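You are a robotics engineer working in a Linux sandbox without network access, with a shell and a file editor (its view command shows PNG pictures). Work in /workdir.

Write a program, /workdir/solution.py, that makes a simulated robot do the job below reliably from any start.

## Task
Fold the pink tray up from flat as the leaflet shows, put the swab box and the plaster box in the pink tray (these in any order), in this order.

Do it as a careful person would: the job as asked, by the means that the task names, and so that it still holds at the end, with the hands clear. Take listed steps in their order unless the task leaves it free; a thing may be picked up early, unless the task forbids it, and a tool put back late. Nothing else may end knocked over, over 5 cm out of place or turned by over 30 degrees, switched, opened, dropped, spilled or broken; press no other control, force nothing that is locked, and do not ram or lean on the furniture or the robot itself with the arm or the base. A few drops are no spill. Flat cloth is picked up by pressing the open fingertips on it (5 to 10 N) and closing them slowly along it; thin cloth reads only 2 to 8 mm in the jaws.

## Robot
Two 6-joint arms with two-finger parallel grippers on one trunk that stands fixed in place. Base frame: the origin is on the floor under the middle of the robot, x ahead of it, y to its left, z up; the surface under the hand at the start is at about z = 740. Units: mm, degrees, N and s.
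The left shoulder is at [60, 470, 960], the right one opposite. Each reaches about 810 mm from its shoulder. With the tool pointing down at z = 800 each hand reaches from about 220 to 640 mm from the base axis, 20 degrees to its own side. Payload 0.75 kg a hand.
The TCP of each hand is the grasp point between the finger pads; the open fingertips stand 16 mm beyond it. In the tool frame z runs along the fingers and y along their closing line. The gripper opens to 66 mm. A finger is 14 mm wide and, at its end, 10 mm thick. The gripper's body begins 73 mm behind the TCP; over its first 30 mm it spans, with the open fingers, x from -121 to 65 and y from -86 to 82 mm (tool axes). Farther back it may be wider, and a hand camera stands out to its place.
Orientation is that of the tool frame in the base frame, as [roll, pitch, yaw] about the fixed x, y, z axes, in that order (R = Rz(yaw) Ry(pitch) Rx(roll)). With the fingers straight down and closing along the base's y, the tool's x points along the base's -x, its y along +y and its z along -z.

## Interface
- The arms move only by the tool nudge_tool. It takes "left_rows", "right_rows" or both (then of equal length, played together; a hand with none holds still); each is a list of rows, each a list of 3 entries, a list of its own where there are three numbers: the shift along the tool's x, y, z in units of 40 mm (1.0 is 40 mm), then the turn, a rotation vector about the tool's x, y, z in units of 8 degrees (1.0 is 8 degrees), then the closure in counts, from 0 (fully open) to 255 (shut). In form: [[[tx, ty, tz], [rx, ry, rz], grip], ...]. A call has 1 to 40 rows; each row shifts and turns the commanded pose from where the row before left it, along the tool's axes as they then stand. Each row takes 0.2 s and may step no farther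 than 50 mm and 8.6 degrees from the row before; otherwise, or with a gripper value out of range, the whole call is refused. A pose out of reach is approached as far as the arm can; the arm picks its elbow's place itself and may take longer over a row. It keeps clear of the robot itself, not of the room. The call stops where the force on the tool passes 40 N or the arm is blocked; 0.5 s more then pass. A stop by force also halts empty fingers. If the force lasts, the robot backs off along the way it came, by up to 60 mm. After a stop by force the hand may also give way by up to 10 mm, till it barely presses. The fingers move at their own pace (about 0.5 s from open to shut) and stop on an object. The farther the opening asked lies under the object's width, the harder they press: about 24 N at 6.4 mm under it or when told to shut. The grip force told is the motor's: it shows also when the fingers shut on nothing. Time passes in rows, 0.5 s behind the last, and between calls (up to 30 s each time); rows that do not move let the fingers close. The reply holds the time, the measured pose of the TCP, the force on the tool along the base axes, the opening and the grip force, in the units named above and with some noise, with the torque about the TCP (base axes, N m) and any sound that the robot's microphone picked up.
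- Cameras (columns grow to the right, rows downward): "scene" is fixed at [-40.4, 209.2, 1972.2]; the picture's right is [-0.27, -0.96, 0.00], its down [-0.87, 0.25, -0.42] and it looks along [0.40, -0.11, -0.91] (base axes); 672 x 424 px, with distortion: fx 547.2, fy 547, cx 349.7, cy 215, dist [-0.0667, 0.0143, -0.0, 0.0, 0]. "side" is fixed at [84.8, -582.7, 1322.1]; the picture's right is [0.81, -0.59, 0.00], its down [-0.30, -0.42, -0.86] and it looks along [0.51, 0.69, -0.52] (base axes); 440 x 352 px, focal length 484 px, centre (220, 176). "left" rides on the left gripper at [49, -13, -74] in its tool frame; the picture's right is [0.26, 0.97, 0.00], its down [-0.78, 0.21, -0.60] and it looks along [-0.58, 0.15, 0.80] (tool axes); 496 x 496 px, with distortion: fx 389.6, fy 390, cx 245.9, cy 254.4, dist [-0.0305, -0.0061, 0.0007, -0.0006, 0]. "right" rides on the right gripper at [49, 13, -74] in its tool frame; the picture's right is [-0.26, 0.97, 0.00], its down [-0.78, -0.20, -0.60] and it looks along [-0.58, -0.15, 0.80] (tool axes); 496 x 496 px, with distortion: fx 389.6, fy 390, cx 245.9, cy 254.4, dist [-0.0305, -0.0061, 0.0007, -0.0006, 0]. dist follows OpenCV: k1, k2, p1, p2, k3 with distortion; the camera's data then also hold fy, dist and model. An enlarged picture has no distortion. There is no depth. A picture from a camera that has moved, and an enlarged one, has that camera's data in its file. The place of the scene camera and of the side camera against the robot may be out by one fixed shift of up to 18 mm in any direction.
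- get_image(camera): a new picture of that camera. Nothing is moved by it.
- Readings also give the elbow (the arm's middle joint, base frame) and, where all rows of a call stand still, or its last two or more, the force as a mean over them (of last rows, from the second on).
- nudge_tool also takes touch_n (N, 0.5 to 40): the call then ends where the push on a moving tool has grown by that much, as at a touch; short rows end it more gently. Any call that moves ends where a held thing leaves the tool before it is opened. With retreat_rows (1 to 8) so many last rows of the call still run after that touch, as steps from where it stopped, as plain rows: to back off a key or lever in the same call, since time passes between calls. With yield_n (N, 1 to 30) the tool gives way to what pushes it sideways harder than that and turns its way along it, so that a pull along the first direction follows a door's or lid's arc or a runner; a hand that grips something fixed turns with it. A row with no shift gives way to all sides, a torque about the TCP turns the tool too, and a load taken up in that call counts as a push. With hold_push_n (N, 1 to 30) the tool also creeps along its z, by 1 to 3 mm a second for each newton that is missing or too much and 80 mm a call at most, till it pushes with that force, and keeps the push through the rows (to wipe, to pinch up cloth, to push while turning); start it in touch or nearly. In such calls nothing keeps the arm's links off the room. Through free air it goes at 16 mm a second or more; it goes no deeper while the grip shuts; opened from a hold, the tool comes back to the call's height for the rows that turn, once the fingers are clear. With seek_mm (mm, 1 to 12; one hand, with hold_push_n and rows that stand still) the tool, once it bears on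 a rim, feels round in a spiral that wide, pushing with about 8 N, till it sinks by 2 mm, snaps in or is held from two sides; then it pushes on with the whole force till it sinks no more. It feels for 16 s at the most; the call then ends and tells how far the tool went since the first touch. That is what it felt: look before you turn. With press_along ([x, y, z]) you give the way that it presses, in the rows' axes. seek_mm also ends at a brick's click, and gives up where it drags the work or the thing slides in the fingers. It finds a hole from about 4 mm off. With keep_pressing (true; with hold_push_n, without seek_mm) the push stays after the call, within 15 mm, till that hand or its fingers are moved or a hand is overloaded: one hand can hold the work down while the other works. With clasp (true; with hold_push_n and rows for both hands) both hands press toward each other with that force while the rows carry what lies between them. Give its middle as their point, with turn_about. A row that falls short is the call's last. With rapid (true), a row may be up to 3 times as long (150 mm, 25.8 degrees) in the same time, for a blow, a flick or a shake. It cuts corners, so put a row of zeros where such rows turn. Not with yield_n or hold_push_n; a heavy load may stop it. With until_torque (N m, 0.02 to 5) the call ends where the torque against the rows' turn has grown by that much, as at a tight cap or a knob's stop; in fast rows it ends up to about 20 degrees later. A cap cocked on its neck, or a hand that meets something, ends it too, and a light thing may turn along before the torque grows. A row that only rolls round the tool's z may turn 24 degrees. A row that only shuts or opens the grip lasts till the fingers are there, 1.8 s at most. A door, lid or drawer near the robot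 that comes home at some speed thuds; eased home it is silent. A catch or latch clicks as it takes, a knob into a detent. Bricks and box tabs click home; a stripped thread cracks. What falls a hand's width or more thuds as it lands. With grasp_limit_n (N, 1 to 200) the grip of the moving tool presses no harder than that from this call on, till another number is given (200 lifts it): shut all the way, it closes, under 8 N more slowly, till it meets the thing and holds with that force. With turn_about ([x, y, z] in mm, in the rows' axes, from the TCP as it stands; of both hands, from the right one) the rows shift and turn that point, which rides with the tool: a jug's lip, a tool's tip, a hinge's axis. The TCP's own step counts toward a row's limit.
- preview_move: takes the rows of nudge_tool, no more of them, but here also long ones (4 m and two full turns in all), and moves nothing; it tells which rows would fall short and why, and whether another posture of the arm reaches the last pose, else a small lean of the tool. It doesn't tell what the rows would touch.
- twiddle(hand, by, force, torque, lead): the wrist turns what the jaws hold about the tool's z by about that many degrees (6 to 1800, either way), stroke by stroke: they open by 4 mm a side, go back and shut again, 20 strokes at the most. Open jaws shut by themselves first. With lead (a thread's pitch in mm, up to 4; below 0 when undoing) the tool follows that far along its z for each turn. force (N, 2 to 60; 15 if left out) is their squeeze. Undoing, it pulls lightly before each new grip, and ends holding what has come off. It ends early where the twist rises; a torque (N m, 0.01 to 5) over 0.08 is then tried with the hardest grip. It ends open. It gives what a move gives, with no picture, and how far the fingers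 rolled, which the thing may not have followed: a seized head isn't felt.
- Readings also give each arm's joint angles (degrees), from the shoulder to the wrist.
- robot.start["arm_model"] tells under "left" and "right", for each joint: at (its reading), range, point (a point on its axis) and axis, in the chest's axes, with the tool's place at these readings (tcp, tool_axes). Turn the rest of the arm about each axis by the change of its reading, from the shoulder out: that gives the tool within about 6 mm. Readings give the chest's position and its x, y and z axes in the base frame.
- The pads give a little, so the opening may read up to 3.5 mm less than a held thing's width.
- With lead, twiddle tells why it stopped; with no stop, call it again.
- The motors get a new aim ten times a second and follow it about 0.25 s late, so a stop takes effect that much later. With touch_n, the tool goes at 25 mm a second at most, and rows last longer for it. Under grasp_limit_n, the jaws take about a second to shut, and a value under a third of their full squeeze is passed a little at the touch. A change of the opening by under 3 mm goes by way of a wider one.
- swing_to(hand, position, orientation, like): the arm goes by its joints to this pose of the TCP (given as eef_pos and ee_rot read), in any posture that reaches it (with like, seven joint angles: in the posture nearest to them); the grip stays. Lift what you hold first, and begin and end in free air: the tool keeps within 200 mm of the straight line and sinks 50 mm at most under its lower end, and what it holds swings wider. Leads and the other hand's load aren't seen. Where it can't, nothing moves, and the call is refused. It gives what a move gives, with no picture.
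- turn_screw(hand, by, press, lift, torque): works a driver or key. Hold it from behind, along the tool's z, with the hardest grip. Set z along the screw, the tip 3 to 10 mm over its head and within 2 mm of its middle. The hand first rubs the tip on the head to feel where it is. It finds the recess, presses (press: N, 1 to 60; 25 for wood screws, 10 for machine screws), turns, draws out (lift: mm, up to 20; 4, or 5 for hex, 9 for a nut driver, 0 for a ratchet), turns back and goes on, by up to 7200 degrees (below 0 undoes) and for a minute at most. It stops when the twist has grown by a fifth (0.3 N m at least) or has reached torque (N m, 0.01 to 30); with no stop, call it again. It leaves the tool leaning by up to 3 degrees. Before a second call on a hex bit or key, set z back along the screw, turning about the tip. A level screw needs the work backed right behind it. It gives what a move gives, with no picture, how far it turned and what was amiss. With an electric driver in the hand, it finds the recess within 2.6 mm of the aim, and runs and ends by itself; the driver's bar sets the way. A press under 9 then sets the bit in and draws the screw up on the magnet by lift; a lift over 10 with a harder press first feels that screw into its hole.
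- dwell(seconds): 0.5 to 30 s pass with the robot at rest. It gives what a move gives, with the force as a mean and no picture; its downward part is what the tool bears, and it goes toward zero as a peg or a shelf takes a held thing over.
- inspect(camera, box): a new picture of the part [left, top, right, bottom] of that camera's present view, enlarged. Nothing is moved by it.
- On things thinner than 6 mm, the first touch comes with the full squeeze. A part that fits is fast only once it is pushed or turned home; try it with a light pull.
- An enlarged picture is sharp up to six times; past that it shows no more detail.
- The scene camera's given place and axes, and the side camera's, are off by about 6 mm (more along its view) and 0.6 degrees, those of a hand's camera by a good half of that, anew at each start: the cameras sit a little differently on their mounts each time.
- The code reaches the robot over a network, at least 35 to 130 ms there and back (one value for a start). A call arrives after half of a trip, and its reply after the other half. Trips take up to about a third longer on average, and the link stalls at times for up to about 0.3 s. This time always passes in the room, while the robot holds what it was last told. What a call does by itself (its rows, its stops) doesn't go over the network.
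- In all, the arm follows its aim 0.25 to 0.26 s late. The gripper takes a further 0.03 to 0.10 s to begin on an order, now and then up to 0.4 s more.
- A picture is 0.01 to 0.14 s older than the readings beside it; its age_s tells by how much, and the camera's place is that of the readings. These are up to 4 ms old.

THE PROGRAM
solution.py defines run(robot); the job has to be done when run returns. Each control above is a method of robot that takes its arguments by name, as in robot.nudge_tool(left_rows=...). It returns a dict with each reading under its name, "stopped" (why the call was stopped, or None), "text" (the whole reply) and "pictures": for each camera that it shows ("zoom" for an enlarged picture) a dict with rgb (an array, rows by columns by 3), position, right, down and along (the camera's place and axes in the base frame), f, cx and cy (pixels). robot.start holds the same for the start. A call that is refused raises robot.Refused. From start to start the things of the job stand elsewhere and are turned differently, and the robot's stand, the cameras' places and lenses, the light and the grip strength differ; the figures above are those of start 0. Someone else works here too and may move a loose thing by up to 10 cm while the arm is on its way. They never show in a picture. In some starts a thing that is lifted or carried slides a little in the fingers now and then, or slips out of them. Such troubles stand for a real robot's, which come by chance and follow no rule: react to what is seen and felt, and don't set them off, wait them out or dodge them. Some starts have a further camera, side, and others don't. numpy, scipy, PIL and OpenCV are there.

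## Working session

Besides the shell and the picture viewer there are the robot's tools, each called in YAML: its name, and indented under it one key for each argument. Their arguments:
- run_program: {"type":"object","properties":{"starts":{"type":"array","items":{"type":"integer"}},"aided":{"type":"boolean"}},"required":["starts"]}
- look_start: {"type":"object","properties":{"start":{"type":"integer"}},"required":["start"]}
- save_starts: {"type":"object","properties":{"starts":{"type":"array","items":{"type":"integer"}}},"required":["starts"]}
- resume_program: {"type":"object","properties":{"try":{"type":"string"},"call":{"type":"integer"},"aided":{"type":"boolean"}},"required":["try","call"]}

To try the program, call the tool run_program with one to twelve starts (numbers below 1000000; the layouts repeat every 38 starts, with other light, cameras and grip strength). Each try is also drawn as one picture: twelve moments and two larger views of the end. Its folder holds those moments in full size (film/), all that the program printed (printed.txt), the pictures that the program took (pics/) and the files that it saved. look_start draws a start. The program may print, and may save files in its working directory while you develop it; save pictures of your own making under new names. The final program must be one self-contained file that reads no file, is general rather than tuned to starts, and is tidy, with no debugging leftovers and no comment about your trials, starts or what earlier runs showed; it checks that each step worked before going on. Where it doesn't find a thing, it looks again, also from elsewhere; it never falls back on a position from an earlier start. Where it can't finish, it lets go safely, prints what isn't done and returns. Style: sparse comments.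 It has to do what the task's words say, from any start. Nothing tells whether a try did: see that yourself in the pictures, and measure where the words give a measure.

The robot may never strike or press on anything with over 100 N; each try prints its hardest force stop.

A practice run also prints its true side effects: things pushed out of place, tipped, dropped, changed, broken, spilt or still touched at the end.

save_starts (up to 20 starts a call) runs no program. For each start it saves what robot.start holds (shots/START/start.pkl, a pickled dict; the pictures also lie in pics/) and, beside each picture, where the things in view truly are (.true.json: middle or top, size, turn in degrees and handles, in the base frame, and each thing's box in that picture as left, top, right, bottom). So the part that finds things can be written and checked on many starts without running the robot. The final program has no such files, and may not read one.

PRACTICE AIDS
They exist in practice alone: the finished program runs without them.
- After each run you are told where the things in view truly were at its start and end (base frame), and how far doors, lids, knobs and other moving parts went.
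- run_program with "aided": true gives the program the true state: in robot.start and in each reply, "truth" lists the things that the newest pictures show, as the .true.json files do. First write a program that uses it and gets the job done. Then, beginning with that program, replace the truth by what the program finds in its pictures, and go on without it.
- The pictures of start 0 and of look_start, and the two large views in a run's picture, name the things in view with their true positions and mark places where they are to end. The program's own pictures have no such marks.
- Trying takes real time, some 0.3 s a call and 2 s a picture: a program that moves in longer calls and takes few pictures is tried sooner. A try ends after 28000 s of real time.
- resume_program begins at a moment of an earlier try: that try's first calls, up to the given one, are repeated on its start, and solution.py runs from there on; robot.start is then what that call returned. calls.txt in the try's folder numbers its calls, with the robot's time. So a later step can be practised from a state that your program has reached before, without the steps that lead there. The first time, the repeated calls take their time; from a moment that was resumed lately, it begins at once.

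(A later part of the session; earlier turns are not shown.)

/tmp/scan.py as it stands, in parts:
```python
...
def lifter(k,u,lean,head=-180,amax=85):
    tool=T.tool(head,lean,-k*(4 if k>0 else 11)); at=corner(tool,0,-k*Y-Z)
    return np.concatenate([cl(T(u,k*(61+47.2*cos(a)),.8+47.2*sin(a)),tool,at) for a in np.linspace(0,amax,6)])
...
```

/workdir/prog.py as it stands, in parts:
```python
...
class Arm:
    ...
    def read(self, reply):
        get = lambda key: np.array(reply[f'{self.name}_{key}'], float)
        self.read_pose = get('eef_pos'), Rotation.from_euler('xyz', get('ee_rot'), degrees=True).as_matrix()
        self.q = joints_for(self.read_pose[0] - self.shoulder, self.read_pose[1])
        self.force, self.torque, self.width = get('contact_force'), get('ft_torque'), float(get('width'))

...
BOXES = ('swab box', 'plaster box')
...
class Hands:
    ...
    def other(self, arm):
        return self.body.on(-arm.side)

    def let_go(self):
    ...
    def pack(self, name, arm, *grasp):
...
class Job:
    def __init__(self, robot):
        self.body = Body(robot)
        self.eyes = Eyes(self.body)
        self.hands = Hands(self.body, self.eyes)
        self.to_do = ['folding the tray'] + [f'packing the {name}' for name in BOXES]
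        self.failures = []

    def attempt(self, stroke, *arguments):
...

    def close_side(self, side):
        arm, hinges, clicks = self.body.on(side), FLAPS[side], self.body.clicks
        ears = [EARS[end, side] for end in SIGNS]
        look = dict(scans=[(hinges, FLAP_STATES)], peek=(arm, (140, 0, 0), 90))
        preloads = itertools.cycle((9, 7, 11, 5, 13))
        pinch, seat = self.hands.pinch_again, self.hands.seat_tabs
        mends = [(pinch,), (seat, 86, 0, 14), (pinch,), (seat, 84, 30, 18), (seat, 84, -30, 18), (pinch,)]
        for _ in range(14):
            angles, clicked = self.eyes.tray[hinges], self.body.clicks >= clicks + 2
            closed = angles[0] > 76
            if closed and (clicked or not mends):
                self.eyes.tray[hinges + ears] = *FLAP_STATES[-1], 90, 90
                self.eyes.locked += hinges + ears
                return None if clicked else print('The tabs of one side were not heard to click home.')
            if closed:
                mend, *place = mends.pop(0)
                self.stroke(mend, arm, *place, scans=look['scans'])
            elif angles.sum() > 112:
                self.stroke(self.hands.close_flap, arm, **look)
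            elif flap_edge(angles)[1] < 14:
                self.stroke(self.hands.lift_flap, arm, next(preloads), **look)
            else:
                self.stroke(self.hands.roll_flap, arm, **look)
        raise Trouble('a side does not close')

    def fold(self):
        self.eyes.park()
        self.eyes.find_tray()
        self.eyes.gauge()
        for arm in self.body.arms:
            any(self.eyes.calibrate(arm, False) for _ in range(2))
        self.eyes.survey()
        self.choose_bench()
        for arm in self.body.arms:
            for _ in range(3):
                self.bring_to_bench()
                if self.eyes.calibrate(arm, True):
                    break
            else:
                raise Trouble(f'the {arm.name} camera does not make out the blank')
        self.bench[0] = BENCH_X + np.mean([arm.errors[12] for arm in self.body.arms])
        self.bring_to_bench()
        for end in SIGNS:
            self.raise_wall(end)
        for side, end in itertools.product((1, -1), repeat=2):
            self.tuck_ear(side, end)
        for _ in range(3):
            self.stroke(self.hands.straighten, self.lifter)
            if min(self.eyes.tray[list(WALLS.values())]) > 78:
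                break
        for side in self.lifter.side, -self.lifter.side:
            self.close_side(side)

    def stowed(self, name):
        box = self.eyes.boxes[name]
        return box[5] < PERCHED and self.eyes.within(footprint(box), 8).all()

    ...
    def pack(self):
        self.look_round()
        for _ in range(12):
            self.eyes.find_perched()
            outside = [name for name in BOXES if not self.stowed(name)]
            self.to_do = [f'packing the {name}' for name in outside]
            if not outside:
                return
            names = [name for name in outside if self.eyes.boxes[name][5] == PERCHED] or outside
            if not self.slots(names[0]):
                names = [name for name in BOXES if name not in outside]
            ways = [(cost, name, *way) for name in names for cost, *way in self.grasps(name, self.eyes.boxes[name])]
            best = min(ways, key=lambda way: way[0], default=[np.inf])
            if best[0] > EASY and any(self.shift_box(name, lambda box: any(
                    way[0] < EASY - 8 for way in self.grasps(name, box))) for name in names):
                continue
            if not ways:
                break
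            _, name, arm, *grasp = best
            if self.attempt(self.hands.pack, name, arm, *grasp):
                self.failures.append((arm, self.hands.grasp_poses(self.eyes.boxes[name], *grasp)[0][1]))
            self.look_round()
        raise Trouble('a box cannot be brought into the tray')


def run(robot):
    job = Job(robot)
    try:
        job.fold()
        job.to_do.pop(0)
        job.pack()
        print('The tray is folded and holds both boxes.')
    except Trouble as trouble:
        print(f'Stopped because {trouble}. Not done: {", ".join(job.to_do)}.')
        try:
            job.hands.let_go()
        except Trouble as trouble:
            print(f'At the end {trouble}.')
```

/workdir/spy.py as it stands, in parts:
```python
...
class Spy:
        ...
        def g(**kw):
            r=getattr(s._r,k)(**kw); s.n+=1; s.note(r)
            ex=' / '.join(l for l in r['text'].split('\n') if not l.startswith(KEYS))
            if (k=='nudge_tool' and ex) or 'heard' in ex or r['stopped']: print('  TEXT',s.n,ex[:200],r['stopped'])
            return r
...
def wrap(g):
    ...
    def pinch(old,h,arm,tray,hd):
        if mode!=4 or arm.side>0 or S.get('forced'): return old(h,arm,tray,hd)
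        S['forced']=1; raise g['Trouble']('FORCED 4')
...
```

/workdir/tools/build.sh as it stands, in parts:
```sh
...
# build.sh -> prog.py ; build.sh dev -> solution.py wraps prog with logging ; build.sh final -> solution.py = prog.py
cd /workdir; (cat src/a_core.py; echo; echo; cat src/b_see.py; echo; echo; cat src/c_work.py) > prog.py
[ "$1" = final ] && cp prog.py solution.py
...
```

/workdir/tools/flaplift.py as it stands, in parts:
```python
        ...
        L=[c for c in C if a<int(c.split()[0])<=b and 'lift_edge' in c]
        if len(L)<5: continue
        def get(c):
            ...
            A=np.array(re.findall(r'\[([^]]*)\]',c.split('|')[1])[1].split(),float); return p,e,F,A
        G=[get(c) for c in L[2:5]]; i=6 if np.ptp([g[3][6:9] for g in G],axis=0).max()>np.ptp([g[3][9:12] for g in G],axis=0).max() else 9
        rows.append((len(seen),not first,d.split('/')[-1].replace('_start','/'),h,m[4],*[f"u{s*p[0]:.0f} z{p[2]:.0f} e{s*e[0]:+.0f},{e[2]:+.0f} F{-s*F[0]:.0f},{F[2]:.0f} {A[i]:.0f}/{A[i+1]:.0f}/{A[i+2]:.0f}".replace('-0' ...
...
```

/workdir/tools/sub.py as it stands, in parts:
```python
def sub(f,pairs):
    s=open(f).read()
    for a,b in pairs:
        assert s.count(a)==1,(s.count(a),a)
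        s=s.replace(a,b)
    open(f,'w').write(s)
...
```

```bash
cd /workdir; python tools/brief.py 066
```

```text
## 23: bench [380 105 -90] left  drag() slide_box(plaster L 1) lift_wall(L -1 12 FW^24) fold_wall(L -1) lift_wall(L 1 4 BW^70) slide_box(swab L 0) fold_wall(L 1) ears straighten(L) lift_flap(L 9) <251 click, click> roll_flap(L LOW^91 LWT^104 LIW^108)@231 lift_flap(R 9 ROW^17 RWT^44 RIW^14) <290 click, click> roll_flap(R ROW^90 RWT^101 RIW^107)@270 pack(swab L -1 0 -38) slide_box(plaster L 0) pack(plaster L 1 25 36) {The tray is folded and holds both boxes.} {END calls 362 t997 real 1623 cpu 93 clicks 4}
## 144: bench [371 17 -90] left  slide_box(plaster R 1) drag() lift_wall(L -1 12 FW^63) fold_wall(L -1) <139 FORCE r> lift_wall(L 1 4) lift_wall(L 1 6 BW^22) fold_wall(L 1) ears straighten(L) lift_flap(L 9) lift_flap(L 7 LOW^26 LWT^37 LIW^13) {roll_flap: FORCED 3} roll_flap(L FAILED LOW^91 LWT^104 LIW^39)@275 <315 click, click> close_flap(L) lift_flap(R 9 ROW^19 RWT^43 RIW^15) <353 stopped in row 1 (right hand): the held > <365 click, click> roll_flap(R ROW^90 RWT^104 RIW^108)@340 pack(swab L -1 0 -38) {pack: the plaster box is not where it was} pack(plaster R 1 5 35 FAILED)@399 pack(plaster R 1 5 35) {The tray is folded and holds both boxes.} {END calls 429 t1058 real 1821 cpu 97 clicks 4}
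## 145: bench [384 63 -90] left  drag() drag() lift_wall(L -1 12 FW^21) fold_wall(L -1) lift_wall(L 1 4 BW^69) fold_wall(L 1) ears straighten(L) lift_flap(L 9 LOW^30 LWT^30 LIW^13) {roll_flap: FORCED 3} roll_flap(L FAILED LOW^91 LWT^103 LIW^39)@207 <235 stopped in row 2 (left hand): the held t> <240 click, click> close_flap(L) lift_flap(R 9 ROW^20 RWT^42 RIW^14) <275 click, click> roll_flap(R ROW^90 RWT^103 RIW^108)@259 pack(plaster R -1 20 38) pack(swab L 1 25 -37) {The tray is folded and holds both boxes.} {END calls 325 t881 real 1410 cpu 59 clicks 4}
## 305: bench [397 -38 -90] right  slide_box(swab R 1) drag() lift_wall(R -1 12 FW^26) slide_box(swab L 1) fold_wall(R -1) lift_wall(R 1 4 BW^64) fold_wall(R 1) ears straighten(R) lift_flap(R 9 ROW^28 RWT^32 RIW^14) <252 FORCE l> <256 click, click> roll_flap(R ROW^90 RWT^103 RIW^108)@238 lift_flap(L 9 LOW^21 LWT^41 LIW^14) <291 click, click> roll_flap(L LOW^91 LWT^104 LIW^108)@275 pack(plaster R 1 0 38) pack(swab L 1 20 -36) {The tray is folded and holds both boxes.} {END calls 341 t888 real 1460 cpu 62 clicks 4}
## 308: bench [381 42 -90] left  slide_box(plaster R 0) drag() slide_box(swab L 1) lift_wall(L -1 12 FW^61) fold_wall(L -1) <160 FORCE r> lift_wall(L 1 4 BW^17) lift_wall(L 1 6 BW^67) fold_wall(L 1) ears straighten(L) lift_flap(L 9) lift_flap(L 7 LOW^25 LWT^34 LIW^13) <283 click, click> roll_flap(L LOW^91 LWT^104 LIW^109)@267 lift_flap(R 9 ROW^18 RWT^44 RIW^14) <318 click, click> roll_flap(R ROW^90 RWT^104 RIW^108)@302 pack(swab L -1 5 -38) pack(plaster R -1 15 37) {The tray is folded and holds both boxes.} {END calls 368 t1005 real 1611 cpu 77 clicks 4}
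## 309: bench [382 -39 -90] right  drag() lift_wall(R -1 12 FW^15) lift_wall(R -1 10 FW^65) fold_wall(R -1) lift_wall(R 1 4 BW^72) fold_wall(R 1) ears straighten(R) lift_flap(R 9) lift_flap(R 7 ROW^32 RWT^27 RIW^14) <233 click, click> roll_flap(R ROW^91 RWT^104 RIW^107)@217 lift_flap(L 9 LOW^21 LWT^40 LIW^15) <268 click, click> roll_flap(L LOW^91 LWT^104 LIW^108)@252 pack(plaster R -1 25 38) {slide_box: the swab box is not where it was} slide_box(swab L 0 FAILED)@299 slide_box(swab L 0) pack(swab L 1 25 -42) {The tray is folded and holds both boxes.} {END calls 354 t1002 real 1610 cpu 93 clicks 4}
## 310: bench [388 -14 -90] right  slide_box(swab L 1) slide_box(plaster R 0) drag() drag() drag() lift_wall(R -1 12 BW^16) slide_box(plaster R 1) lift_wall(R -1 10 BW^68) fold_wall(R -1) lift_wall(R 1 4 FW^69) fold_wall(R 1) ears straighten(R) lift_flap(R 9 LOW^27 LWT^37 LIW^14) <313 click, click> roll_flap(R LOW^90 LWT^104 LIW^108)@297 lift_flap(L 9 ROW^21 RWT^41 RIW^14) <348 click, click> roll_flap(L ROW^90 RWT^104 RIW^103)@332 pack(plaster R 1 5 38) pack(swab L -1 20 -37) {The tray is folded and holds both boxes.} {END calls 398 t991 real 1646 cpu 76 clicks 4}
## 313: bench [388 -95 -90] right  slide_box(plaster R 1) drag() lift_wall(R -1 12 FW^66) fold_wall(R -1) <132 FORCE l> lift_wall(R 1 4) lift_wall(R 1 6 BW^22) fold_wall(R 1) ears straighten(R) lift_flap(R 9) lift_flap(R 7) lift_flap(R 11 ROW^20 RWT^42 RIW^14) <265 stopped in row 4 (right hand): the held > <274 click, click> roll_flap(R ROW^91 RWT^104 RIW^107)@253 lift_flap(L 9 LOW^24 LWT^37 LIW^14) <313 click, click> roll_flap(L LOW^90 LWT^104 LIW^109)@293 pack(plaster R -1 0 38) pack(swab L 1 30 -35) {The tray is folded and holds both boxes.} {END calls 363 t1012 real 1634 cpu 71 clicks 4}
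## 315: bench [375 91 -90] left  slide_box(swab L 0) drag() lift_wall(L -1 12 FW^21) fold_wall(L -1) lift_wall(L 1 4 BW^69) fold_wall(L 1) ears straighten(L) lift_flap(L 9 LOW^22 LWT^39 LIW^14) <236 click, click> roll_flap(L LOW^91 LWT^103 LIW^108)@220 lift_flap(R 9 ROW^18 RWT^44 RIW^14) <275 click, click> roll_flap(R ROW^90 RWT^101 RIW^107)@255 pack(swab L -1 0 -38) pack(plaster R -1 35 36) {The tray is folded and holds both boxes.} {END calls 325 t862 real 1398 cpu 59 clicks 4}
## 326: bench [376 21 -90] left  drag() drag() lift_wall(L -1 12 FW^15) lift_wall(L -1 10 FW^62) fold_wall(L -1) <142 FORCE r> lift_wall(L 1 4) lift_wall(L 1 6 BW^67) fold_wall(L 1) ears straighten(L) lift_flap(L 9 LOW^29 LWT^31 LIW^14) <253 click, click> roll_flap(L LOW^91 LWT^105 LIW^108)@237 lift_flap(R 9 ROW^21 RWT^40 RIW^14) <286 FORCE l> <290 click, click> roll_flap(R ROW^90 RWT^104 RIW^108)@272 pack(plaster R -1 0 38) pack(swab L 1 0 -36) {The tray is folded and holds both boxes.} {END calls 340 t916 real 1489 cpu 59 clicks 4}
## 340: bench [383 71 -90] left  drag() drag() slide_box(plaster R 0) lift_wall(L -1 12 FW^10) lift_wall(L -1 10 FW^67) fold_wall(L -1) lift_wall(L 1 4 BW^67) fold_wall(L 1) ears straighten(L) lift_flap(L 9) slide_box(swab L 0) lift_flap(L 7 LOW^24 LWT^37 LIW^14) <296 click, click> roll_flap(L LOW^91 LWT^104 LIW^108)@280 lift_flap(R 9 ROW^20 RWT^41 RIW^14) <331 click, click> roll_flap(R ROW^90 RWT^103 RIW^108)@315 pack(swab L -1 0 -38) pack(plaster R -1 20 37) {The tray is folded and holds both boxes.} {END calls 381 t982 real 1609 cpu 70 clicks 4}
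## 341: bench [374 88 -90] left  slide_box(plaster R 1) drag() lift_wall(L -1 12 FW^18) lift_wall(L -1 10 FW^68) fold_wall(L -1) lift_wall(L 1 4 BW^70) fold_wall(L 1) ears straighten(L) lift_flap(L 9) lift_flap(L 7 LOW^24 LWT^36 LIW^14) slide_box(swab L 0) <269 click, click> roll_flap(L LOW^90 LWT^104 LIW^107)@253 lift_flap(R 9) lift_flap(R 7) slide_box(plaster R 0) lift_flap(R 11 ROW^23 RWT^38 RIW^14) <347 click, click> roll_flap(R ROW^90 RWT^104 RIW^107)@327 pack(swab L 1 0 -38) slide_box(plaster R 0) pack(plaster L 1 30 32) {The tray is folded and holds both boxes.} {END calls 423 t1155 real 1869 cpu 133 clicks 4}
```

```bash
cd /workdir; for p in 144:139 308:160 313:132 326:142 305:252 326:286; do s=${p%:*}; n=${p#*:}; echo "== $p"; grep "TEXT $n " runs/066_start$s/log.txt | cut -c1-200; awk -v n=$n '$1>=n-4 && $1<=n+3' runs/066_start$s/calls.log | cut -c1-200; done
```

```text
== 144:139
  TEXT 139 stopped in row 12 (right hand): the force on the tool passed its limit at 40 N (the readings are from after the stop); the commanded pose is now the measured one stopped in row 12 (right ha
135 hold:890 r[11 11 7] e[1 4 0] F[5 -3 -19] w0 | [389 46 -91] [86 0 -36 -36 0 0 0 -0 -0 0 0 0]
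136 lift_edge:902 l[-15 124 81] e[-2 -3 -2] F[5 4 -0] w0 | [389 46 -91] [86 0 -36 -36 0 0 0 -0 -0 0 0 0]
137 lift_edge:906 l[-13 127 3] e[-1 2 2] F[7 7 -11] w0 | [389 46 -91] [86 0 -36 -36 0 0 0 -0 -0 0 0 0]
138 lift_edge:912 l[-12 122 3] e[-0 4 0] F[-1 -9 -4] w0 r[11 11 7] e[1 4 0] F[3 6 -17] w0 | [389 46 -91] [86 0 -36 -36 0 0 0 -0 -0 0 0 0]
140 move:294 r[11 10 7] e[1 4 0] F[2 -3 -20] w0 | [388 45 -90] [86 1 -36 -36 1 0 1 0 -0 0 -0 -0]
141 move:299 l[-13 82 39] e[-1 -3 -9] F[-4 -4 2] w0 | [388 45 -90] [86 0 -36 -36 1 0 1 0 -0 0 -0 -0]
141 lift_edge:920 l[-13 82 39] e[-1 -3 -9] F[-4 -4 2] w0 | [388 45 -90] [86 0 -36 -36 1 0 1 0 -0 0 -0 -0]
142 lift_wall:942 l[-13 119 67] e[-1 -2 -8] F[2 -1 3] w0 | [388 45 -90] [86 0 -36 -36 1 0 1 0 -0 0 -0 -0]
== 308:160
  TEXT 160 stopped in row 9 (right hand): the force on the tool passed its limit at 40 N (the readings are from after the stop); the commanded pose is now the measured one stopped in row 9 (right hand
156 hold:890 r[9 11 7] e[-1 4 0] F[5 -4 -18] w0 | [394 58 -94] [87 0 -37 -37 0 0 0 -0 -0 0 1 0]
157 lift_edge:902 l[-13 126 78] e[-1 -1 -5] F[4 5 0] w0 | [393 58 -94] [87 0 -37 -37 0 0 0 -0 -0 0 1 0]
158 lift_edge:906 l[-12 127 5] e[0 3 4] F[6 2 -16] w0 | [393 58 -94] [87 0 -37 -37 0 0 0 -0 -0 0 1 0]
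159 lift_edge:912 l[-10 119 5] e[2 2 0] F[-1 -8 -3] w0 r[11 11 7] e[1 4 0] F[4 5 -17] w0 | [394 57 -94] [87 0 -37 -37 0 0 0 -0 -0 0 1 0]
161 move:294 r[11 11 7] e[1 5 1] F[7 -6 -22] w0 | [391 54 -93] [87 1 -37 -37 0 1 0 -0 -0 1 1 0]
162 move:299 l[-12 84 43] e[1 -1 -7] F[-4 -5 2] w0 | [390 54 -92] [87 17 -37 -37 0 1 0 -0 -0 1 1 0]
162 lift_edge:920 l[-12 84 43] e[1 -1 -7] F[-4 -5 2] w0 | [390 54 -92] [87 17 -37 -37 0 1 0 -0 -0 1 1 0]
163 lift_wall:942 l[-15 119 66] e[-3 -3 -9] F[-0 1 2] w0 | [390 54 -92] [87 17 -37 -37 0 1 0 -0 -0 1 1 0]
== 313:132
  TEXT 132 stopped in row 9 (left hand): the force on the tool passed its limit at 40 N (the readings are from after the stop); the commanded pose is now the measured one stopped in row 9 (left hand):
128 hold:890 l[-9 10 8] e[1 3 1] F[-6 -4 -16] w0 | [388 -89 -86] [87 0 -37 -37 0 0 0 0 0 0 0 0]
129 lift_edge:902 r[13 125 76] e[1 -2 -6] F[-3 6 0] w0 | [388 -88 -86] [87 0 -37 -37 0 0 0 0 0 0 0 0]
130 lift_edge:906 r[11 126 4] e[-2 2 3] F[-5 2 -18] w0 | [388 -88 -86] [87 0 -37 -37 0 0 0 0 0 0 0 0]
131 lift_edge:912 l[-10 10 7] e[0 3 0] F[-4 6 -19] w0 r[9 121 4] e[-3 3 0] F[0 -9 -3] w0 | [388 -88 -86] [87 0 -37 -37 0 0 0 0 0 0 0 0]
133 move:294 l[-10 10 7] e[-1 3 1] F[-6 -5 -16] w0 | [387 -87 -87] [87 1 -37 -37 0 0 1 0 0 0 0 0]
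134 move:299 r[11 83 44] e[-1 -2 -5] F[3 -5 2] w0 | [387 -86 -87] [87 0 -37 -37 0 0 1 0 0 0 0 0]
134 lift_edge:920 r[11 83 44] e[-1 -2 -5] F[3 -5 2] w0 | [387 -86 -87] [87 0 -37 -37 0 0 1 0 0 0 0 0]
135 lift_wall:942 r[15 117 67] e[3 -4 -8] F[-0 0 3] w0 | [387 -86 -87] [87 0 -37 -37 0 0 1 0 0 0 0 0]
== 326:142
  TEXT 142 stopped in row 9 (right hand): the force on the tool passed its limit at 40 N (the readings are from after the stop); the commanded pose is now the measured one stopped in row 9 (right hand
138 hold:890 r[9 8 8] e[-0 2 1] F[5 -4 -16] w0 | [399 33 -94] [87 0 -37 -37 0 0 0 0 0 0 0 -0]
139 lift_edge:902 l[-12 124 77] e[0 -3 -6] F[4 7 -0] w0 | [399 33 -94] [87 0 -37 -37 0 0 0 0 0 0 0 -0]
140 lift_edge:906 l[-10 126 4] e[2 1 3] F[3 1 -10] w0 | [399 33 -94] [87 0 -37 -37 0 0 0 0 0 0 0 -0]
141 lift_edge:912 l[-9 120 4] e[4 2 0] F[-1 -7 1] w0 r[10 8 7] e[-0 2 1] F[4 7 -18] w0 | [399 33 -94] [87 0 -37 -37 0 0 0 0 0 0 0 -0]
143 move:294 r[10 7 8] e[-0 1 1] F[5 -3 -18] w0 | [397 30 -92] [87 1 -36 -36 0 0 0 0 0 1 0 -0]
144 move:299 l[-11 83 42] e[2 -2 -8] F[-4 -6 2] w0 | [397 30 -92] [87 0 -36 -36 0 0 0 0 0 1 0 -0]
144 lift_edge:920 l[-11 83 42] e[2 -2 -8] F[-4 -6 2] w0 | [397 30 -92] [87 0 -36 -36 0 0 0 0 0 1 0 -0]
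145 lift_wall:942 l[-17 120 62] e[-4 -2 -13] F[1 -0 3] w0 | [397 30 -92] [87 0 -36 -36 0 0 0 0 0 1 0 -0]
== 305:252
  TEXT 252 stopped in row 7 (left hand): the force on the tool passed its limit at 40 N (the readings are from after the stop); the commanded pose is now the measured one stopped in row 7 (left hand):
248 roll_along:1030 r[88 3 41] e[1 2 2] F[-5 4 -4] w38 | [406 -24 -85] [88 88 90 89 90 89 0 0 -0 87 95 22]
249 roll_along:1030 r[85 3 33] e[-0 2 2] F[-1 2 -4] w27 | [406 -24 -85] [88 88 90 89 90 90 0 0 -0 89 102 33]
250 roll_along:1030 r[82 1 21] e[-1 -0 -1] F[-3 4 -2] w24 | [406 -24 -85] [88 88 90 90 90 90 0 0 -0 89 101 50]
251 roll_along:1030 r[82 1 10] e[-1 0 -1] F[1 -0 -8] w21 | [406 -24 -85] [88 88 90 90 90 90 0 0 -0 90 103 56]
253 move:294 l[-38 3 5] e[0 3 1] F[-4 -5 -19] w0 | [405 -24 -85] [88 88 90 90 90 90 0 -0 -0 90 72 108]
254 move:299 r[89 1 11] e[-1 -0 -1] F[3 -1 0] w6 | [405 -24 -85] [88 88 90 90 90 90 0 -0 -0 90 72 108]
254 pinch_flap:1094 r[89 1 11] e[-1 -0 -1] F[3 -1 0] w6 | [405 -24 -85] [88 88 90 90 90 90 0 -0 -0 90 72 108]
255 pinch_flap:1097 r[89 1 11] e[-0 0 0] F[-5 5 -4] w6 | [405 -24 -85] [88 88 90 90 90 90 0 -0 -0 90 72 108]
== 326:286
  TEXT 286 stopped in row 7 (left hand): the force on the tool passed its limit at 40 N (the readings are from after the stop); the commanded pose is now the measured one stopped in row 7 (left hand):
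282 roll_along:1030 r[89 1 40] e[2 -1 1] F[-6 4 -4] w39 | [403 32 -91] [88 88 90 89 90 89 89 88 92 87 93 26]
283 roll_along:1030 r[83 2 32] e[-2 -0 0] F[-6 4 -3] w27 | [403 32 -91] [88 88 90 89 90 90 89 88 92 89 102 30]
284 roll_along:1030 r[84 -1 19] e[1 -2 -2] F[-4 4 -2] w24 | [403 32 -91] [88 88 90 90 90 90 89 88 92 90 102 48]
285 roll_along:1030 r[83 2 8] e[1 0 -2] F[1 -1 -3] w23 | [403 32 -92] [88 88 90 90 90 90 89 88 92 90 104 54]
287 move:294 l[-40 1 6] e[-2 1 2] F[-0 -3 -15] w0 | [402 32 -91] [88 88 90 90 90 90 89 88 92 90 72 108]
288 move:299 r[91 2 10] e[1 0 -2] F[4 -4 -1] w6 | [402 32 -91] [88 88 90 90 90 90 89 88 92 90 72 108]
288 pinch_flap:1094 r[91 2 10] e[1 0 -2] F[4 -4 -1] w6 | [402 32 -91] [88 88 90 90 90 90 89 88 92 90 72 108]
289 pinch_flap:1097 r[91 2 10] e[0 0 0] F[1 -3 -6] w6 | [402 32 -91] [88 88 90 90 90 90 89 88 92 90 72 108]
```

```bash
cd /workdir; sed -i 's/if len(L)<5: continue/if len(L)<4: continue/; s/G=\[get(c) for c in L\[2:5\]\]/G=[get(c) for c in L[1:4]]/' tools/flaplift.py; python tools/flaplift.py 066; head -5 runs/066_start144/calls.txt | cut -c1-300
```

```text
1  066/144 l 9 | u207 z2 e-1,+2 F8,-15 0/0/0 | u204 z2 e+3,+0 F15,-6 0/0/0 | 1/0/-1
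1  066/145 l 9 | u210 z2 e+2,+3 F7,-16 0/0/0 | u203 z2 e+2,+1 F13,-2 0/0/0 | 30/30/13
1  066/23 l 9 | u208 z1 e+1,+2 F8,-18 0/0/0 | u198 z3 e-4,+2 F9,-1 0/0/0 | 3/9/-2
1  066/305 r 9 | u208 z2 e+0,+3 F5,-9 0/0/0 | u199 z2 e-2,+0 F8,-2 0/0/0 | 28/32/14
1  066/308 l 9 | u208 z2 e+1,+3 F8,-14 0/0/0 | u199 z4 e-2,+2 F9,-1 0/0/0 | 4/8/-2
1  066/309 r 9 | u209 z2 e+2,+3 F10,-14 0/0/0 | u201 z2 e0,+0 F10,-3 0/0/0 | 4/4/-2
1  066/310 r 9 | u208 z1 e+0,+2 F8,-14 0/0/0 | u201 z1 e0,0 F13,-3 0/0/0 | 27/37/14
1  066/313 r 9 | u209 z2 e+1,+3 F7,-14 0/0/0 | u201 z4 e+0,+2 F12,0 1/0/0 | 1/-1/-1
1  066/315 l 9 | u207 z2 e0,+3 F6,-16 0/0/0 | u204 z2 e+3,+0 F14,0 0/0/0 | 22/39/14
1  066/326 l 9 | u209 z2 e+2,+3 F11,-14 0/0/0 | u200 z2 e-1,+0 F12,-3 0/0/0 | 29/31/14
1  066/340 l 9 | u207 z2 e0,+3 F7,-12 0/0/0 | u201 z2 e0,+0 F11,0 0/0/0 | 0/4/-2
1  066/341 l 9 | u209 z1 e+1,+2 F5,-8 0/0/0 | u197 z3 e-4,+1 F8,-2 0/0/0 | 2/-1/-1
1 re 066/144 l 7 | u208 z1 e+1,+2 F7,-11 0/0/-1 | u202 z2 e+1,+0 F7,-2 0/0/-1 | 26/37/13
1 re 066/308 l 7 | u210 z2 e+4,+3 F10,-16 5/8/-2 | u203 z2 e+3,+3 F13,-12 5/8/-2 | 25/34/13
1 re 066/309 r 7 | u208 z2 e+1,+3 F8,-14 4/4/-2 | u200 z2 e0,+0 F8,-2 4/5/-2 | 32/27/14
1 re 066/313 r 11 | u207 z2 e+0,+3 F5,-12 4/8/-2 | u199 z2 e-1,+3 F13,-10 3/8/-2 | 20/42/14
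1 re 066/313 r 7 | u208 z2 e+0,+3 F5,-11 1/-1/-1 | u201 z3 e-1,+1 F7,-1 1/-1/-1 | 3/8/-2
1 re 066/340 l 7 | u209 z1 e+1,+2 F7,-14 0/4/-2 | u202 z2 e+1,+0 F9,-3 0/4/-2 | 24/37/14
1 re 066/341 l 7 | u211 z1 e+3,+2 F5,-14 2/-1/-1 | u198 z3 e-3,+1 F5,0 2/-1/-1 | 24/36/14
2  066/144 r 9 | u210 z2 e+2,+3 F13,-17 0/0/0 | u200 z2 e-1,+0 F11,-6 0/0/0 | 19/43/15
2  066/145 r 9 | u209 z2 e+2,+3 F13,-15 0/0/0 | u199 z2 e-2,+0 F10,-4 0/0/0 | 20/42/14
2  066/23 r 9 | u212 z2 e+5,+3 F15,-19 0/0/0 | u199 z2 e-1,+0 F8,-6 0/0/0 | 17/44/14
2  066/305 l 9 | u207 z1 e0,+2 F11,-13 0/0/0 | u200 z2 e-1,+0 F13,-4 0/0/0 | 21/41/14
2  066/308 r 9 | u212 z2 e+5,+3 F16,-19 0/0/0 | u199 z2 e-1,+0 F13,-6 0/0/0 | 18/44/14
2  066/309 l 9 | u210 z2 e+3,+3 F12,-17 0/1/0 | u202 z2 e+2,+0 F13,-5 0/1/0 | 21/40/15
2  066/310 l 9 | u209 z2 e+2,+3 F9,-15 0/0/0 | u200 z2 e-1,+0 F10,-3 0/0/0 | 21/41/14
2  066/313 l 9 | u207 z2 e+0,+3 F9,-10 1/0/0 | u200 z2 e-1,+0 F10,-1 0/0/0 | 24/37/14
2  066/315 r 9 | u211 z2 e+3,+3 F12,-12 0/0/0 | u200 z2 e-1,+0 F11,-6 0/0/0 | 18/44/14
2  066/326 r 9 | u210 z2 e+3,+3 F12,-15 0/0/0 | u199 z2 e-2,+0 F10,-5 0/0/0 | 21/40/14
2  066/340 r 9 | u210 z2 e+3,+3 F14,-14 0/0/0 | u198 z2 e-2,+0 F11,-4 0/0/0 | 20/41/14
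2  066/341 r 9 | u211 z2 e+4,+2 F15,-15 0/1/0 | u198 z2 e-3,+0 F9,-5 0/1/0 | 0/1/1
2 re 066/341 r 11 | u210 z1 e+3,+2 F12,-12 0/1/1 | u199 z2 e-1,+0 F14,-3 0/1/1 | 23/38/14
2 re 066/341 r 7 | u210 z1 e+3,+2 F13,-12 0/1/1 | u199 z2 e-2,+0 F9,-4 0/1/1 | 0/1/1
1 4.8 s nudge_tool
2 4.9 s get_image
3 5.4 s inspect
4 5.7 s inspect
5 8.3 s nudge_tool
```

```bash
cd /workdir; cat > /tmp/e3.py <<'EOF'
import sys; sys.path.insert(0,'tools')
from sub import *
sub('src/c_work.py',[
("itertools.cycle((9, 7, 11, 5, 13))","itertools.cycle((9, 7, 11, 10, 12, 8))"),
("""    def close_side(self, side):
""","""    def close_side(self, side):
        \"\"\"Tells whether the tabs were heard to click home.\"\"\"
"""),
("""                return None if clicked else print('The tabs of one side were not heard to click home.')
""","""                return clicked
"""),
("""        self.to_do = ['folding the tray'] + [f'packing the {name}' for name in BOXES]
        self.failures = []
""","""        self.unfolded, self.outside, self.failures = ['folding the tray'], list(BOXES), []
"""),
("""        for side in self.lifter.side, -self.lifter.side:
            self.close_side(side)
""","""        self.unfolded = [f'latching the {arm.name} side' for arm in (self.lifter, self.hands.other(self.lifter))
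                         if not self.close_side(arm.side)]
"""),
("""            outside = [name for name in BOXES if not self.stowed(name)]
            self.to_do = [f'packing the {name}' for name in outside]
""","""            outside = self.outside = [name for name in BOXES if not self.stowed(name)]
"""),
("""        job.to_do.pop(0)
        job.pack()
        print('The tray is folded and holds both boxes.')
    except Trouble as trouble:
        print(f'Stopped because {trouble}. Not done: {", ".join(job.to_do)}.')
        try:
            job.hands.let_go()
        except Trouble as trouble:
            print(f'At the end {trouble}.')
""","""        job.pack()
    except Trouble as trouble:
        print(f'Stopped because {trouble}.')
        try:
            job.hands.let_go()
        except Trouble as trouble:
            print(f'At the end {trouble}.')
    to_do = job.unfolded + [f'packing the {name}' for name in job.outside]
    print(f'Not done: {", ".join(to_do)}.' if to_do else 'The tray is folded and holds both boxes.')
"""),
])
sub('spy.py',[
("""        if mode!=4 or arm.side>0""","""        if mode==7 and not S.get(('f',arm.side)):
            S['f',arm.side]=1; mv=h.move; n=[0]
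            def once(*a,**k):
                r=mv(*a,**k); n[0]+=1
                if n[0]==2 and arm.width<7.5 or n[0]==3: raise g['Trouble']('FORCED 7')
                return r
            h.move=once
            try: return old(h,arm,tray,hd)
            finally: h.move=mv
        if mode!=4 or arm.side>0"""),])
EOF
python /tmp/e3.py; tools/build.sh dev; python -c "import ast;ast.parse(open('solution.py').read()); import spy"; grep -n to_do prog.py tools/*.py spy.py; python -c "print([266+l for l in (2,7,8)],[342+l for l in (10,12,13,14,15,16,17,18,19)])"
```

```text
prog.py:1474:    to_do = job.unfolded + [f'packing the {name}' for name in job.outside]
prog.py:1475:    print(f'Not done: {", ".join(to_do)}.' if to_do else 'The tray is folded and holds both boxes.')
[268, 273, 274] [352, 354, 355, 356, 357, 358, 359, 360, 361]
```

run_program:
  starts: [268,273,274,352,354,355,356,357,358,359,360,361]
  aided: true

```text
start 268: the program ran to its end; ended at 811 s after 310 calls; force stops 0; side effects: st tray back is still touched; picture: runs/067_start268/film.png
truly, at the start (base frame, mm): pink tray middle [371.0, 73.0, 741.0], turned -122.0 degrees; swab box middle [528.0, -28.0, 758.0], turned 172.0 degrees; pink tray inside top [374.0, 70.0, 742.0], turned -122.0 degrees; plaster box middle [536.0, -208.0, 758.0], turned -13.0 degrees; sale burst middle [480.0, 325.0, 812.0], turned -90.0 degrees; pink tray left front ear middle [360.0, 214.0, 741.0], turned to 0.0 degrees (shut 90.0, open 0.0); pink tray left outer wall middle [431.0, 170.0, 741.0], turned to 0.0 degrees (shut 90.0, open 0.0); pink tray left wall top middle [444.0, 192.0, 741.0], turned to 0.0 degrees (shut 90.0, open 0.0); pink tray left inner wall middle [457.0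, 214.0, 741.0], turned to 0.0 degrees (shut 90.0, open 0.0); pink tray front wall middle [299.0, 117.0, 741.0], turned to 0.0 degrees (shut 90.0, open 0.0); figure two tile middle [287.0, 352.0, 776.0], turned -90.0 degrees; pink tray left back ear middle [502.0, 127.0, 741.0], turned to 0.0 degrees (shut 90.0, open 0.0); pink tray back wall middle [443.0, 28.0, 741.0], turned to -0.0 degrees (shut 90.0, open 0.0); pink tray right inner wall middle [284.0, -69.0, 741.0], turned to 0.0 degrees (shut 90.0, open 0.0); pink tray right back ear middle [381.0, -69.0, 741.0], turned to 0.0 degrees (shut 90.0, open 0.0); pink tray right wall top middle [297.0, -47.0, 741.0], turned to 0.0 degrees (shut 90.0, open 0.0)
truly, at the end (base frame, mm): pink tray middle [252.0, -442.0, 767.0], turned 90.0 degrees; swab box middle [579.0, -67.0, 758.0], turned 172.0 degrees; pink tray inside top [248.0, -442.0, 766.0], turned 90.0 degrees; plaster box middle [536.0, -208.0, 758.0], turned -13.0 degrees; pink tray front wall middle [296.0, -442.0, 816.0], turned to 88.7 degrees (shut 90.0, open 0.0); pink tray right front ear middle [273.0, -353.0, 803.0], turned to 88.7 degrees (shut 90.0, open 0.0); pink tray right inner wall middle [231.0, -346.0, 808.0], turned to 65.3 degrees (shut 90.0, open 0.0); pink tray right wall top middle [234.0, -322.0, 802.0], turned to 51.3 degrees (shut 90.0, open 0.0); figure seven tile middle [287.0, 419.0, 776.0], turned -90.0 degrees; figure two tile middle [287.0, 352.0, 776.0], turned -90.0 degrees; pink tray right outer wall middle [244.0, -336.0, 783.0], turned to 51.5 degrees (shut 90.0, open 0.0); pink tray right back ear middle [210.0, -352.0, 771.0], turned to 87.8 degrees (shut 90.0, open 0.0); figure zero tile middle [287.0, 487.0,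 776.0], turned -90.0 degrees; pink tray back wall middle [186.0, -442.0, 760.0], turned to 87.8 degrees (shut 90.0, open 0.0); yellow lane ticket middle [288.0, -502.0, 766.0], turned -90.0 degrees; pink tray left front ear middle [300.0, -557.0, 816.0], turned to -8.7 degrees (shut 90.0, open 0.0)
truly, parts that move: pink tray left front ear turns from 90 (shut) to 0 (open) degrees: 0 at the start, -75.3 to 164.9 on the way, -8.7 at the end; pink tray left outer wall turns from 90 (shut) to 0 (open) degrees: 0 at the start, 0 to 11.3 on the way, 0.1 at the end; pink tray left wall top turns from 90 (shut) to 0 (open) degrees: 0 at the start, 0 to 1.3 on the way, 0.7 at the end; pink tray left inner wall turns from 90 (shut) to 0 (open) degrees: 0 at the start, 0 to 1.3 on the way, 1.3 at the end; pink tray front wall turns from 90 (shut) to 0 (open) degrees: 0 at the start, 0 to 163.4 on the way, 88.7 at the end; pink tray left back ear turns from 90 (shut) to 0 (open) degrees: 0 at the start, -72.4 to 172 on the way, 92.7 at the end; pink tray back wall turns from 90 (shut) to 0 (open) degrees: -0 at the start, -0 to 162.1 on the way, 87.8 at the end; pink tray right inner wall turns from 90 (shut) to 0 (open) degrees: 0 at the start, -1.4 to 121.5 on the way, 65.3 at the end

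start 273: the program ran to its end; ended at 823 s after 340 calls; force stops 0; side effects: none; picture: runs/067_start273/film.png
truly, at the start (base frame, mm): pink tray middle [367.0, -144.0, 741.0], turned -101.0 degrees; swab box middle [546.0, 101.0, 758.0], turned 156.0 degrees; pink tray inside top [371.0, -144.0, 742.0], turned -101.0 degrees; plaster box middle [548.0, -116.0, 758.0], turned -57.0 degrees; pink tray left inner wall middle [398.0, 19.0, 741.0], turned to 0.0 degrees (shut 90.0, open 0.0); pink tray left wall top middle [394.0, -6.0, 741.0], turned to 0.0 degrees (shut 90.0, open 0.0); pink tray left front ear middle [307.0, -15.0, 741.0], turned to 0.0 degrees (shut 90.0, open 0.0); pink tray left outer wall middle [389.0, -31.0, 741.0], turned to 0.0 degrees (shut 90.0, open 0.0); pink tray right outer wall middle [346.0, -256.0, 741.0], turned to 0.0 degrees (shut 90.0, open 0.0); pink tray right wall top middle [341.0, -282.0, 741.0], turned to 0.0 degrees (shut 90.0, open 0.0); pink tray right back ear middle [428.0, -272.0, 741.0], turned to 0.0 degrees (shut 90.0, open 0.0); pink tray right inner wall middle [336.0, -307.0, 741.0], turned to 0.0 degrees (shut 90.0, open 0.0); pink tray right front ear middle [264.0, -241.0, 741.0], turned to 0.0 degrees (shut 90.0, open 0.0); pink tray back wall middle [451.0, -160.0, 741.0], turned to -0.0 degrees (shut 90.0, open 0.0); pink tray front wall middle [284.0, -128.0, 741.0], turned to 0.0 degrees (shut 90.0, open 0.0); sale burst middle [480.0, 325.0, 812.0], turned -90.0 degrees
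truly, at the end (base frame, mm): pink tray middle [278.0, -420.0, 768.0], turned 104.0 degrees; swab box middle [559.0, 117.0, 758.0], turned 156.0 degrees; pink tray inside top [274.0, -421.0, 769.0], turned 104.0 degrees; plaster box middle [566.0, -198.0, 758.0], turned -58.0 degrees; pink tray front wall middle [336.0, -399.0, 791.0], turned to 87.4 degrees (shut 90.0, open 0.0); figure seven tile middle [287.0, 419.0, 776.0], turned -90.0 degrees; pink tray left back ear middle [262.0, -505.0, 816.0], turned to 89.1 degrees (shut 90.0, open 0.0); pink tray back wall middle [216.0, -428.0, 791.0], turned to 87.9 degrees (shut 90.0, open 0.0); figure two tile middle [287.0, 352.0, 776.0], turned -90.0 degrees; pink tray right inner wall middle [252.0, -317.0, 783.0], turned to 65.0 degrees (shut 90.0, open 0.0); pink tray left front ear middle [367.0, -505.0, 823.0], turned to -9.2 degrees (shut 90.0, open 0.0); figure zero tile middle [287.0, 487.0, 776.0], turned -90.0 degrees; pink tray right front ear middle [290.0, -322.0, 763.0], turned to 87.7 degrees (shut 90.0, open 0.0); pink tray left outer wall middle [304.0, -527.0, 802.0], turned to -1.1 degrees (shut 90.0, open 0.0); pink tray right back ear middle [222.0, -339.0, 763.0], turned to 87.7 degrees (shut 90.0, open 0.0); pink tray right wall top middle [248.0, -298.0, 770.0], turned to 51.5 degrees (shut 90.0, open 0.0)
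truly, parts that move: pink tray left inner wall turns from 90 (shut) to 0 (open) degrees: 0 at the start, 0 to 1.3 on the way, 1.3 at the end; pink tray left wall top turns from 90 (shut) to 0 (open) degrees: 0 at the start, 0 to 1.4 on the way, 1.3 at the end; pink tray left front ear turns from 90 (shut) to 0 (open) degrees: 0 at the start, -74.6 to 164.8 on the way, -9.2 at the end; pink tray left outer wall turns from 90 (shut) to 0 (open) degrees: 0 at the start, -1.1 to 11.7 on the way, -1.1 at the end; pink tray right outer wall turns from 90 (shut) to 0 (open) degrees: 0 at the start, 0 to 90.6 on the way, 90.1 at the end; pink tray right wall top turns from 90 (shut) to 0 (open) degrees: 0 at the start, 0 to 103.7 on the way, 51.5 at the end; pink tray right back ear turns from 90 (shut) to 0 (open) degrees: 0 at the start, -73 to 169.2 on the way, 87.7 at the end; pink tray right inner wall turns from 90 (shut) to 0 (open) degrees: 0 at the start, 0 to 118.2 on the way, 65 at the end

start 274: the program ran to its end; ended at 924 s after 354 calls; force stops 1, the hardest at 40 N; side effects: none; picture: runs/067_start274/film.png
truly, at the start (base frame, mm): pink tray middle [354.0, 76.0, 741.0], turned -81.0 degrees; swab box middle [545.0, 64.0, 758.0], turned 47.0 degrees; pink tray inside top [358.0, 76.0, 742.0], turned -81.0 degrees; plaster box middle [553.0, -143.0, 758.0], turned 126.0 degrees; pink tray left outer wall middle [336.0, 189.0, 741.0], turned to 0.0 degrees (shut 90.0, open 0.0); pink tray left wall top middle [332.0, 214.0, 741.0], turned to 0.0 degrees (shut 90.0, open 0.0); pink tray left front ear middle [254.0, 176.0, 741.0], turned to 0.0 degrees (shut 90.0, open 0.0); pink tray front wall middle [271.0, 62.0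, 741.0], turned to 0.0 degrees (shut 90.0, open 0.0); pink tray left inner wall middle [328.0, 239.0, 741.0], turned to 0.0 degrees (shut 90.0, open 0.0); pink tray left back ear middle [418.0, 203.0, 741.0], turned to 0.0 degrees (shut 90.0, open 0.0); pink tray right inner wall middle [381.0, -88.0, 741.0], turned to 0.0 degrees (shut 90.0, open 0.0); pink tray back wall middle [438.0, 89.0, 741.0], turned to -0.0 degrees (shut 90.0, open 0.0); pink tray right wall top middle [376.0, -63.0, 741.0], turned to 0.0 degrees (shut 90.0, open 0.0); sale burst middle [479.0, 325.0, 812.0], turned -90.0 degrees; pink tray right outer wall middle [372.0, -37.0, 741.0], turned to 0.0 degrees (shut 90.0, open 0.0); pink tray right front ear middle [290.0, -51.0, 741.0], turned to 0.0 degrees (shut 90.0, open 0.0)
truly, at the end (base frame, mm): pink tray middle [277.0, -414.0, 767.0], turned 86.0 degrees; swab box middle [579.0, 79.0, 758.0], turned 48.0 degrees; pink tray inside top [273.0, -413.0, 768.0], turned 86.0 degrees; plaster box middle [570.0, -174.0, 758.0], turned 126.0 degrees; pink tray front wall middle [339.0, -411.0, 790.0], turned to 87.1 degrees (shut 90.0, open 0.0); pink tray back wall middle [215.0, -403.0, 790.0], turned to 87.8 degrees (shut 90.0, open 0.0); figure seven tile middle [286.0, 420.0, 776.0], turned -90.0 degrees; pink tray left back ear middle [236.0, -490.0, 815.0], turned to 88.4 degrees (shut 90.0, open 0.0); pink tray left front ear middle [309.0, -506.0, 818.0], turned to 62.5 degrees (shut 90.0, open 0.0); figure two tile middle [286.0, 353.0, 776.0], turned -90.0 degrees; pink tray right inner wall middle [284.0, -308.0, 784.0], turned to 65.4 degrees (shut 90.0, open 0.0); figure zero tile middle [286.0, 487.0, 776.0], turned -90.0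 degrees; pink tray left outer wall middle [269.0, -523.0, 800.0], turned to -0.7 degrees (shut 90.0, open 0.0); pink tray right front ear middle [318.0, -324.0, 764.0], turned to 87.6 degrees (shut 90.0, open 0.0); pink tray right back ear middle [248.0, -319.0, 763.0], turned to 88.2 degrees (shut 90.0, open 0.0); pink tray right wall top middle [285.0, -288.0, 770.0], turned to 51.1 degrees (shut 90.0, open 0.0)
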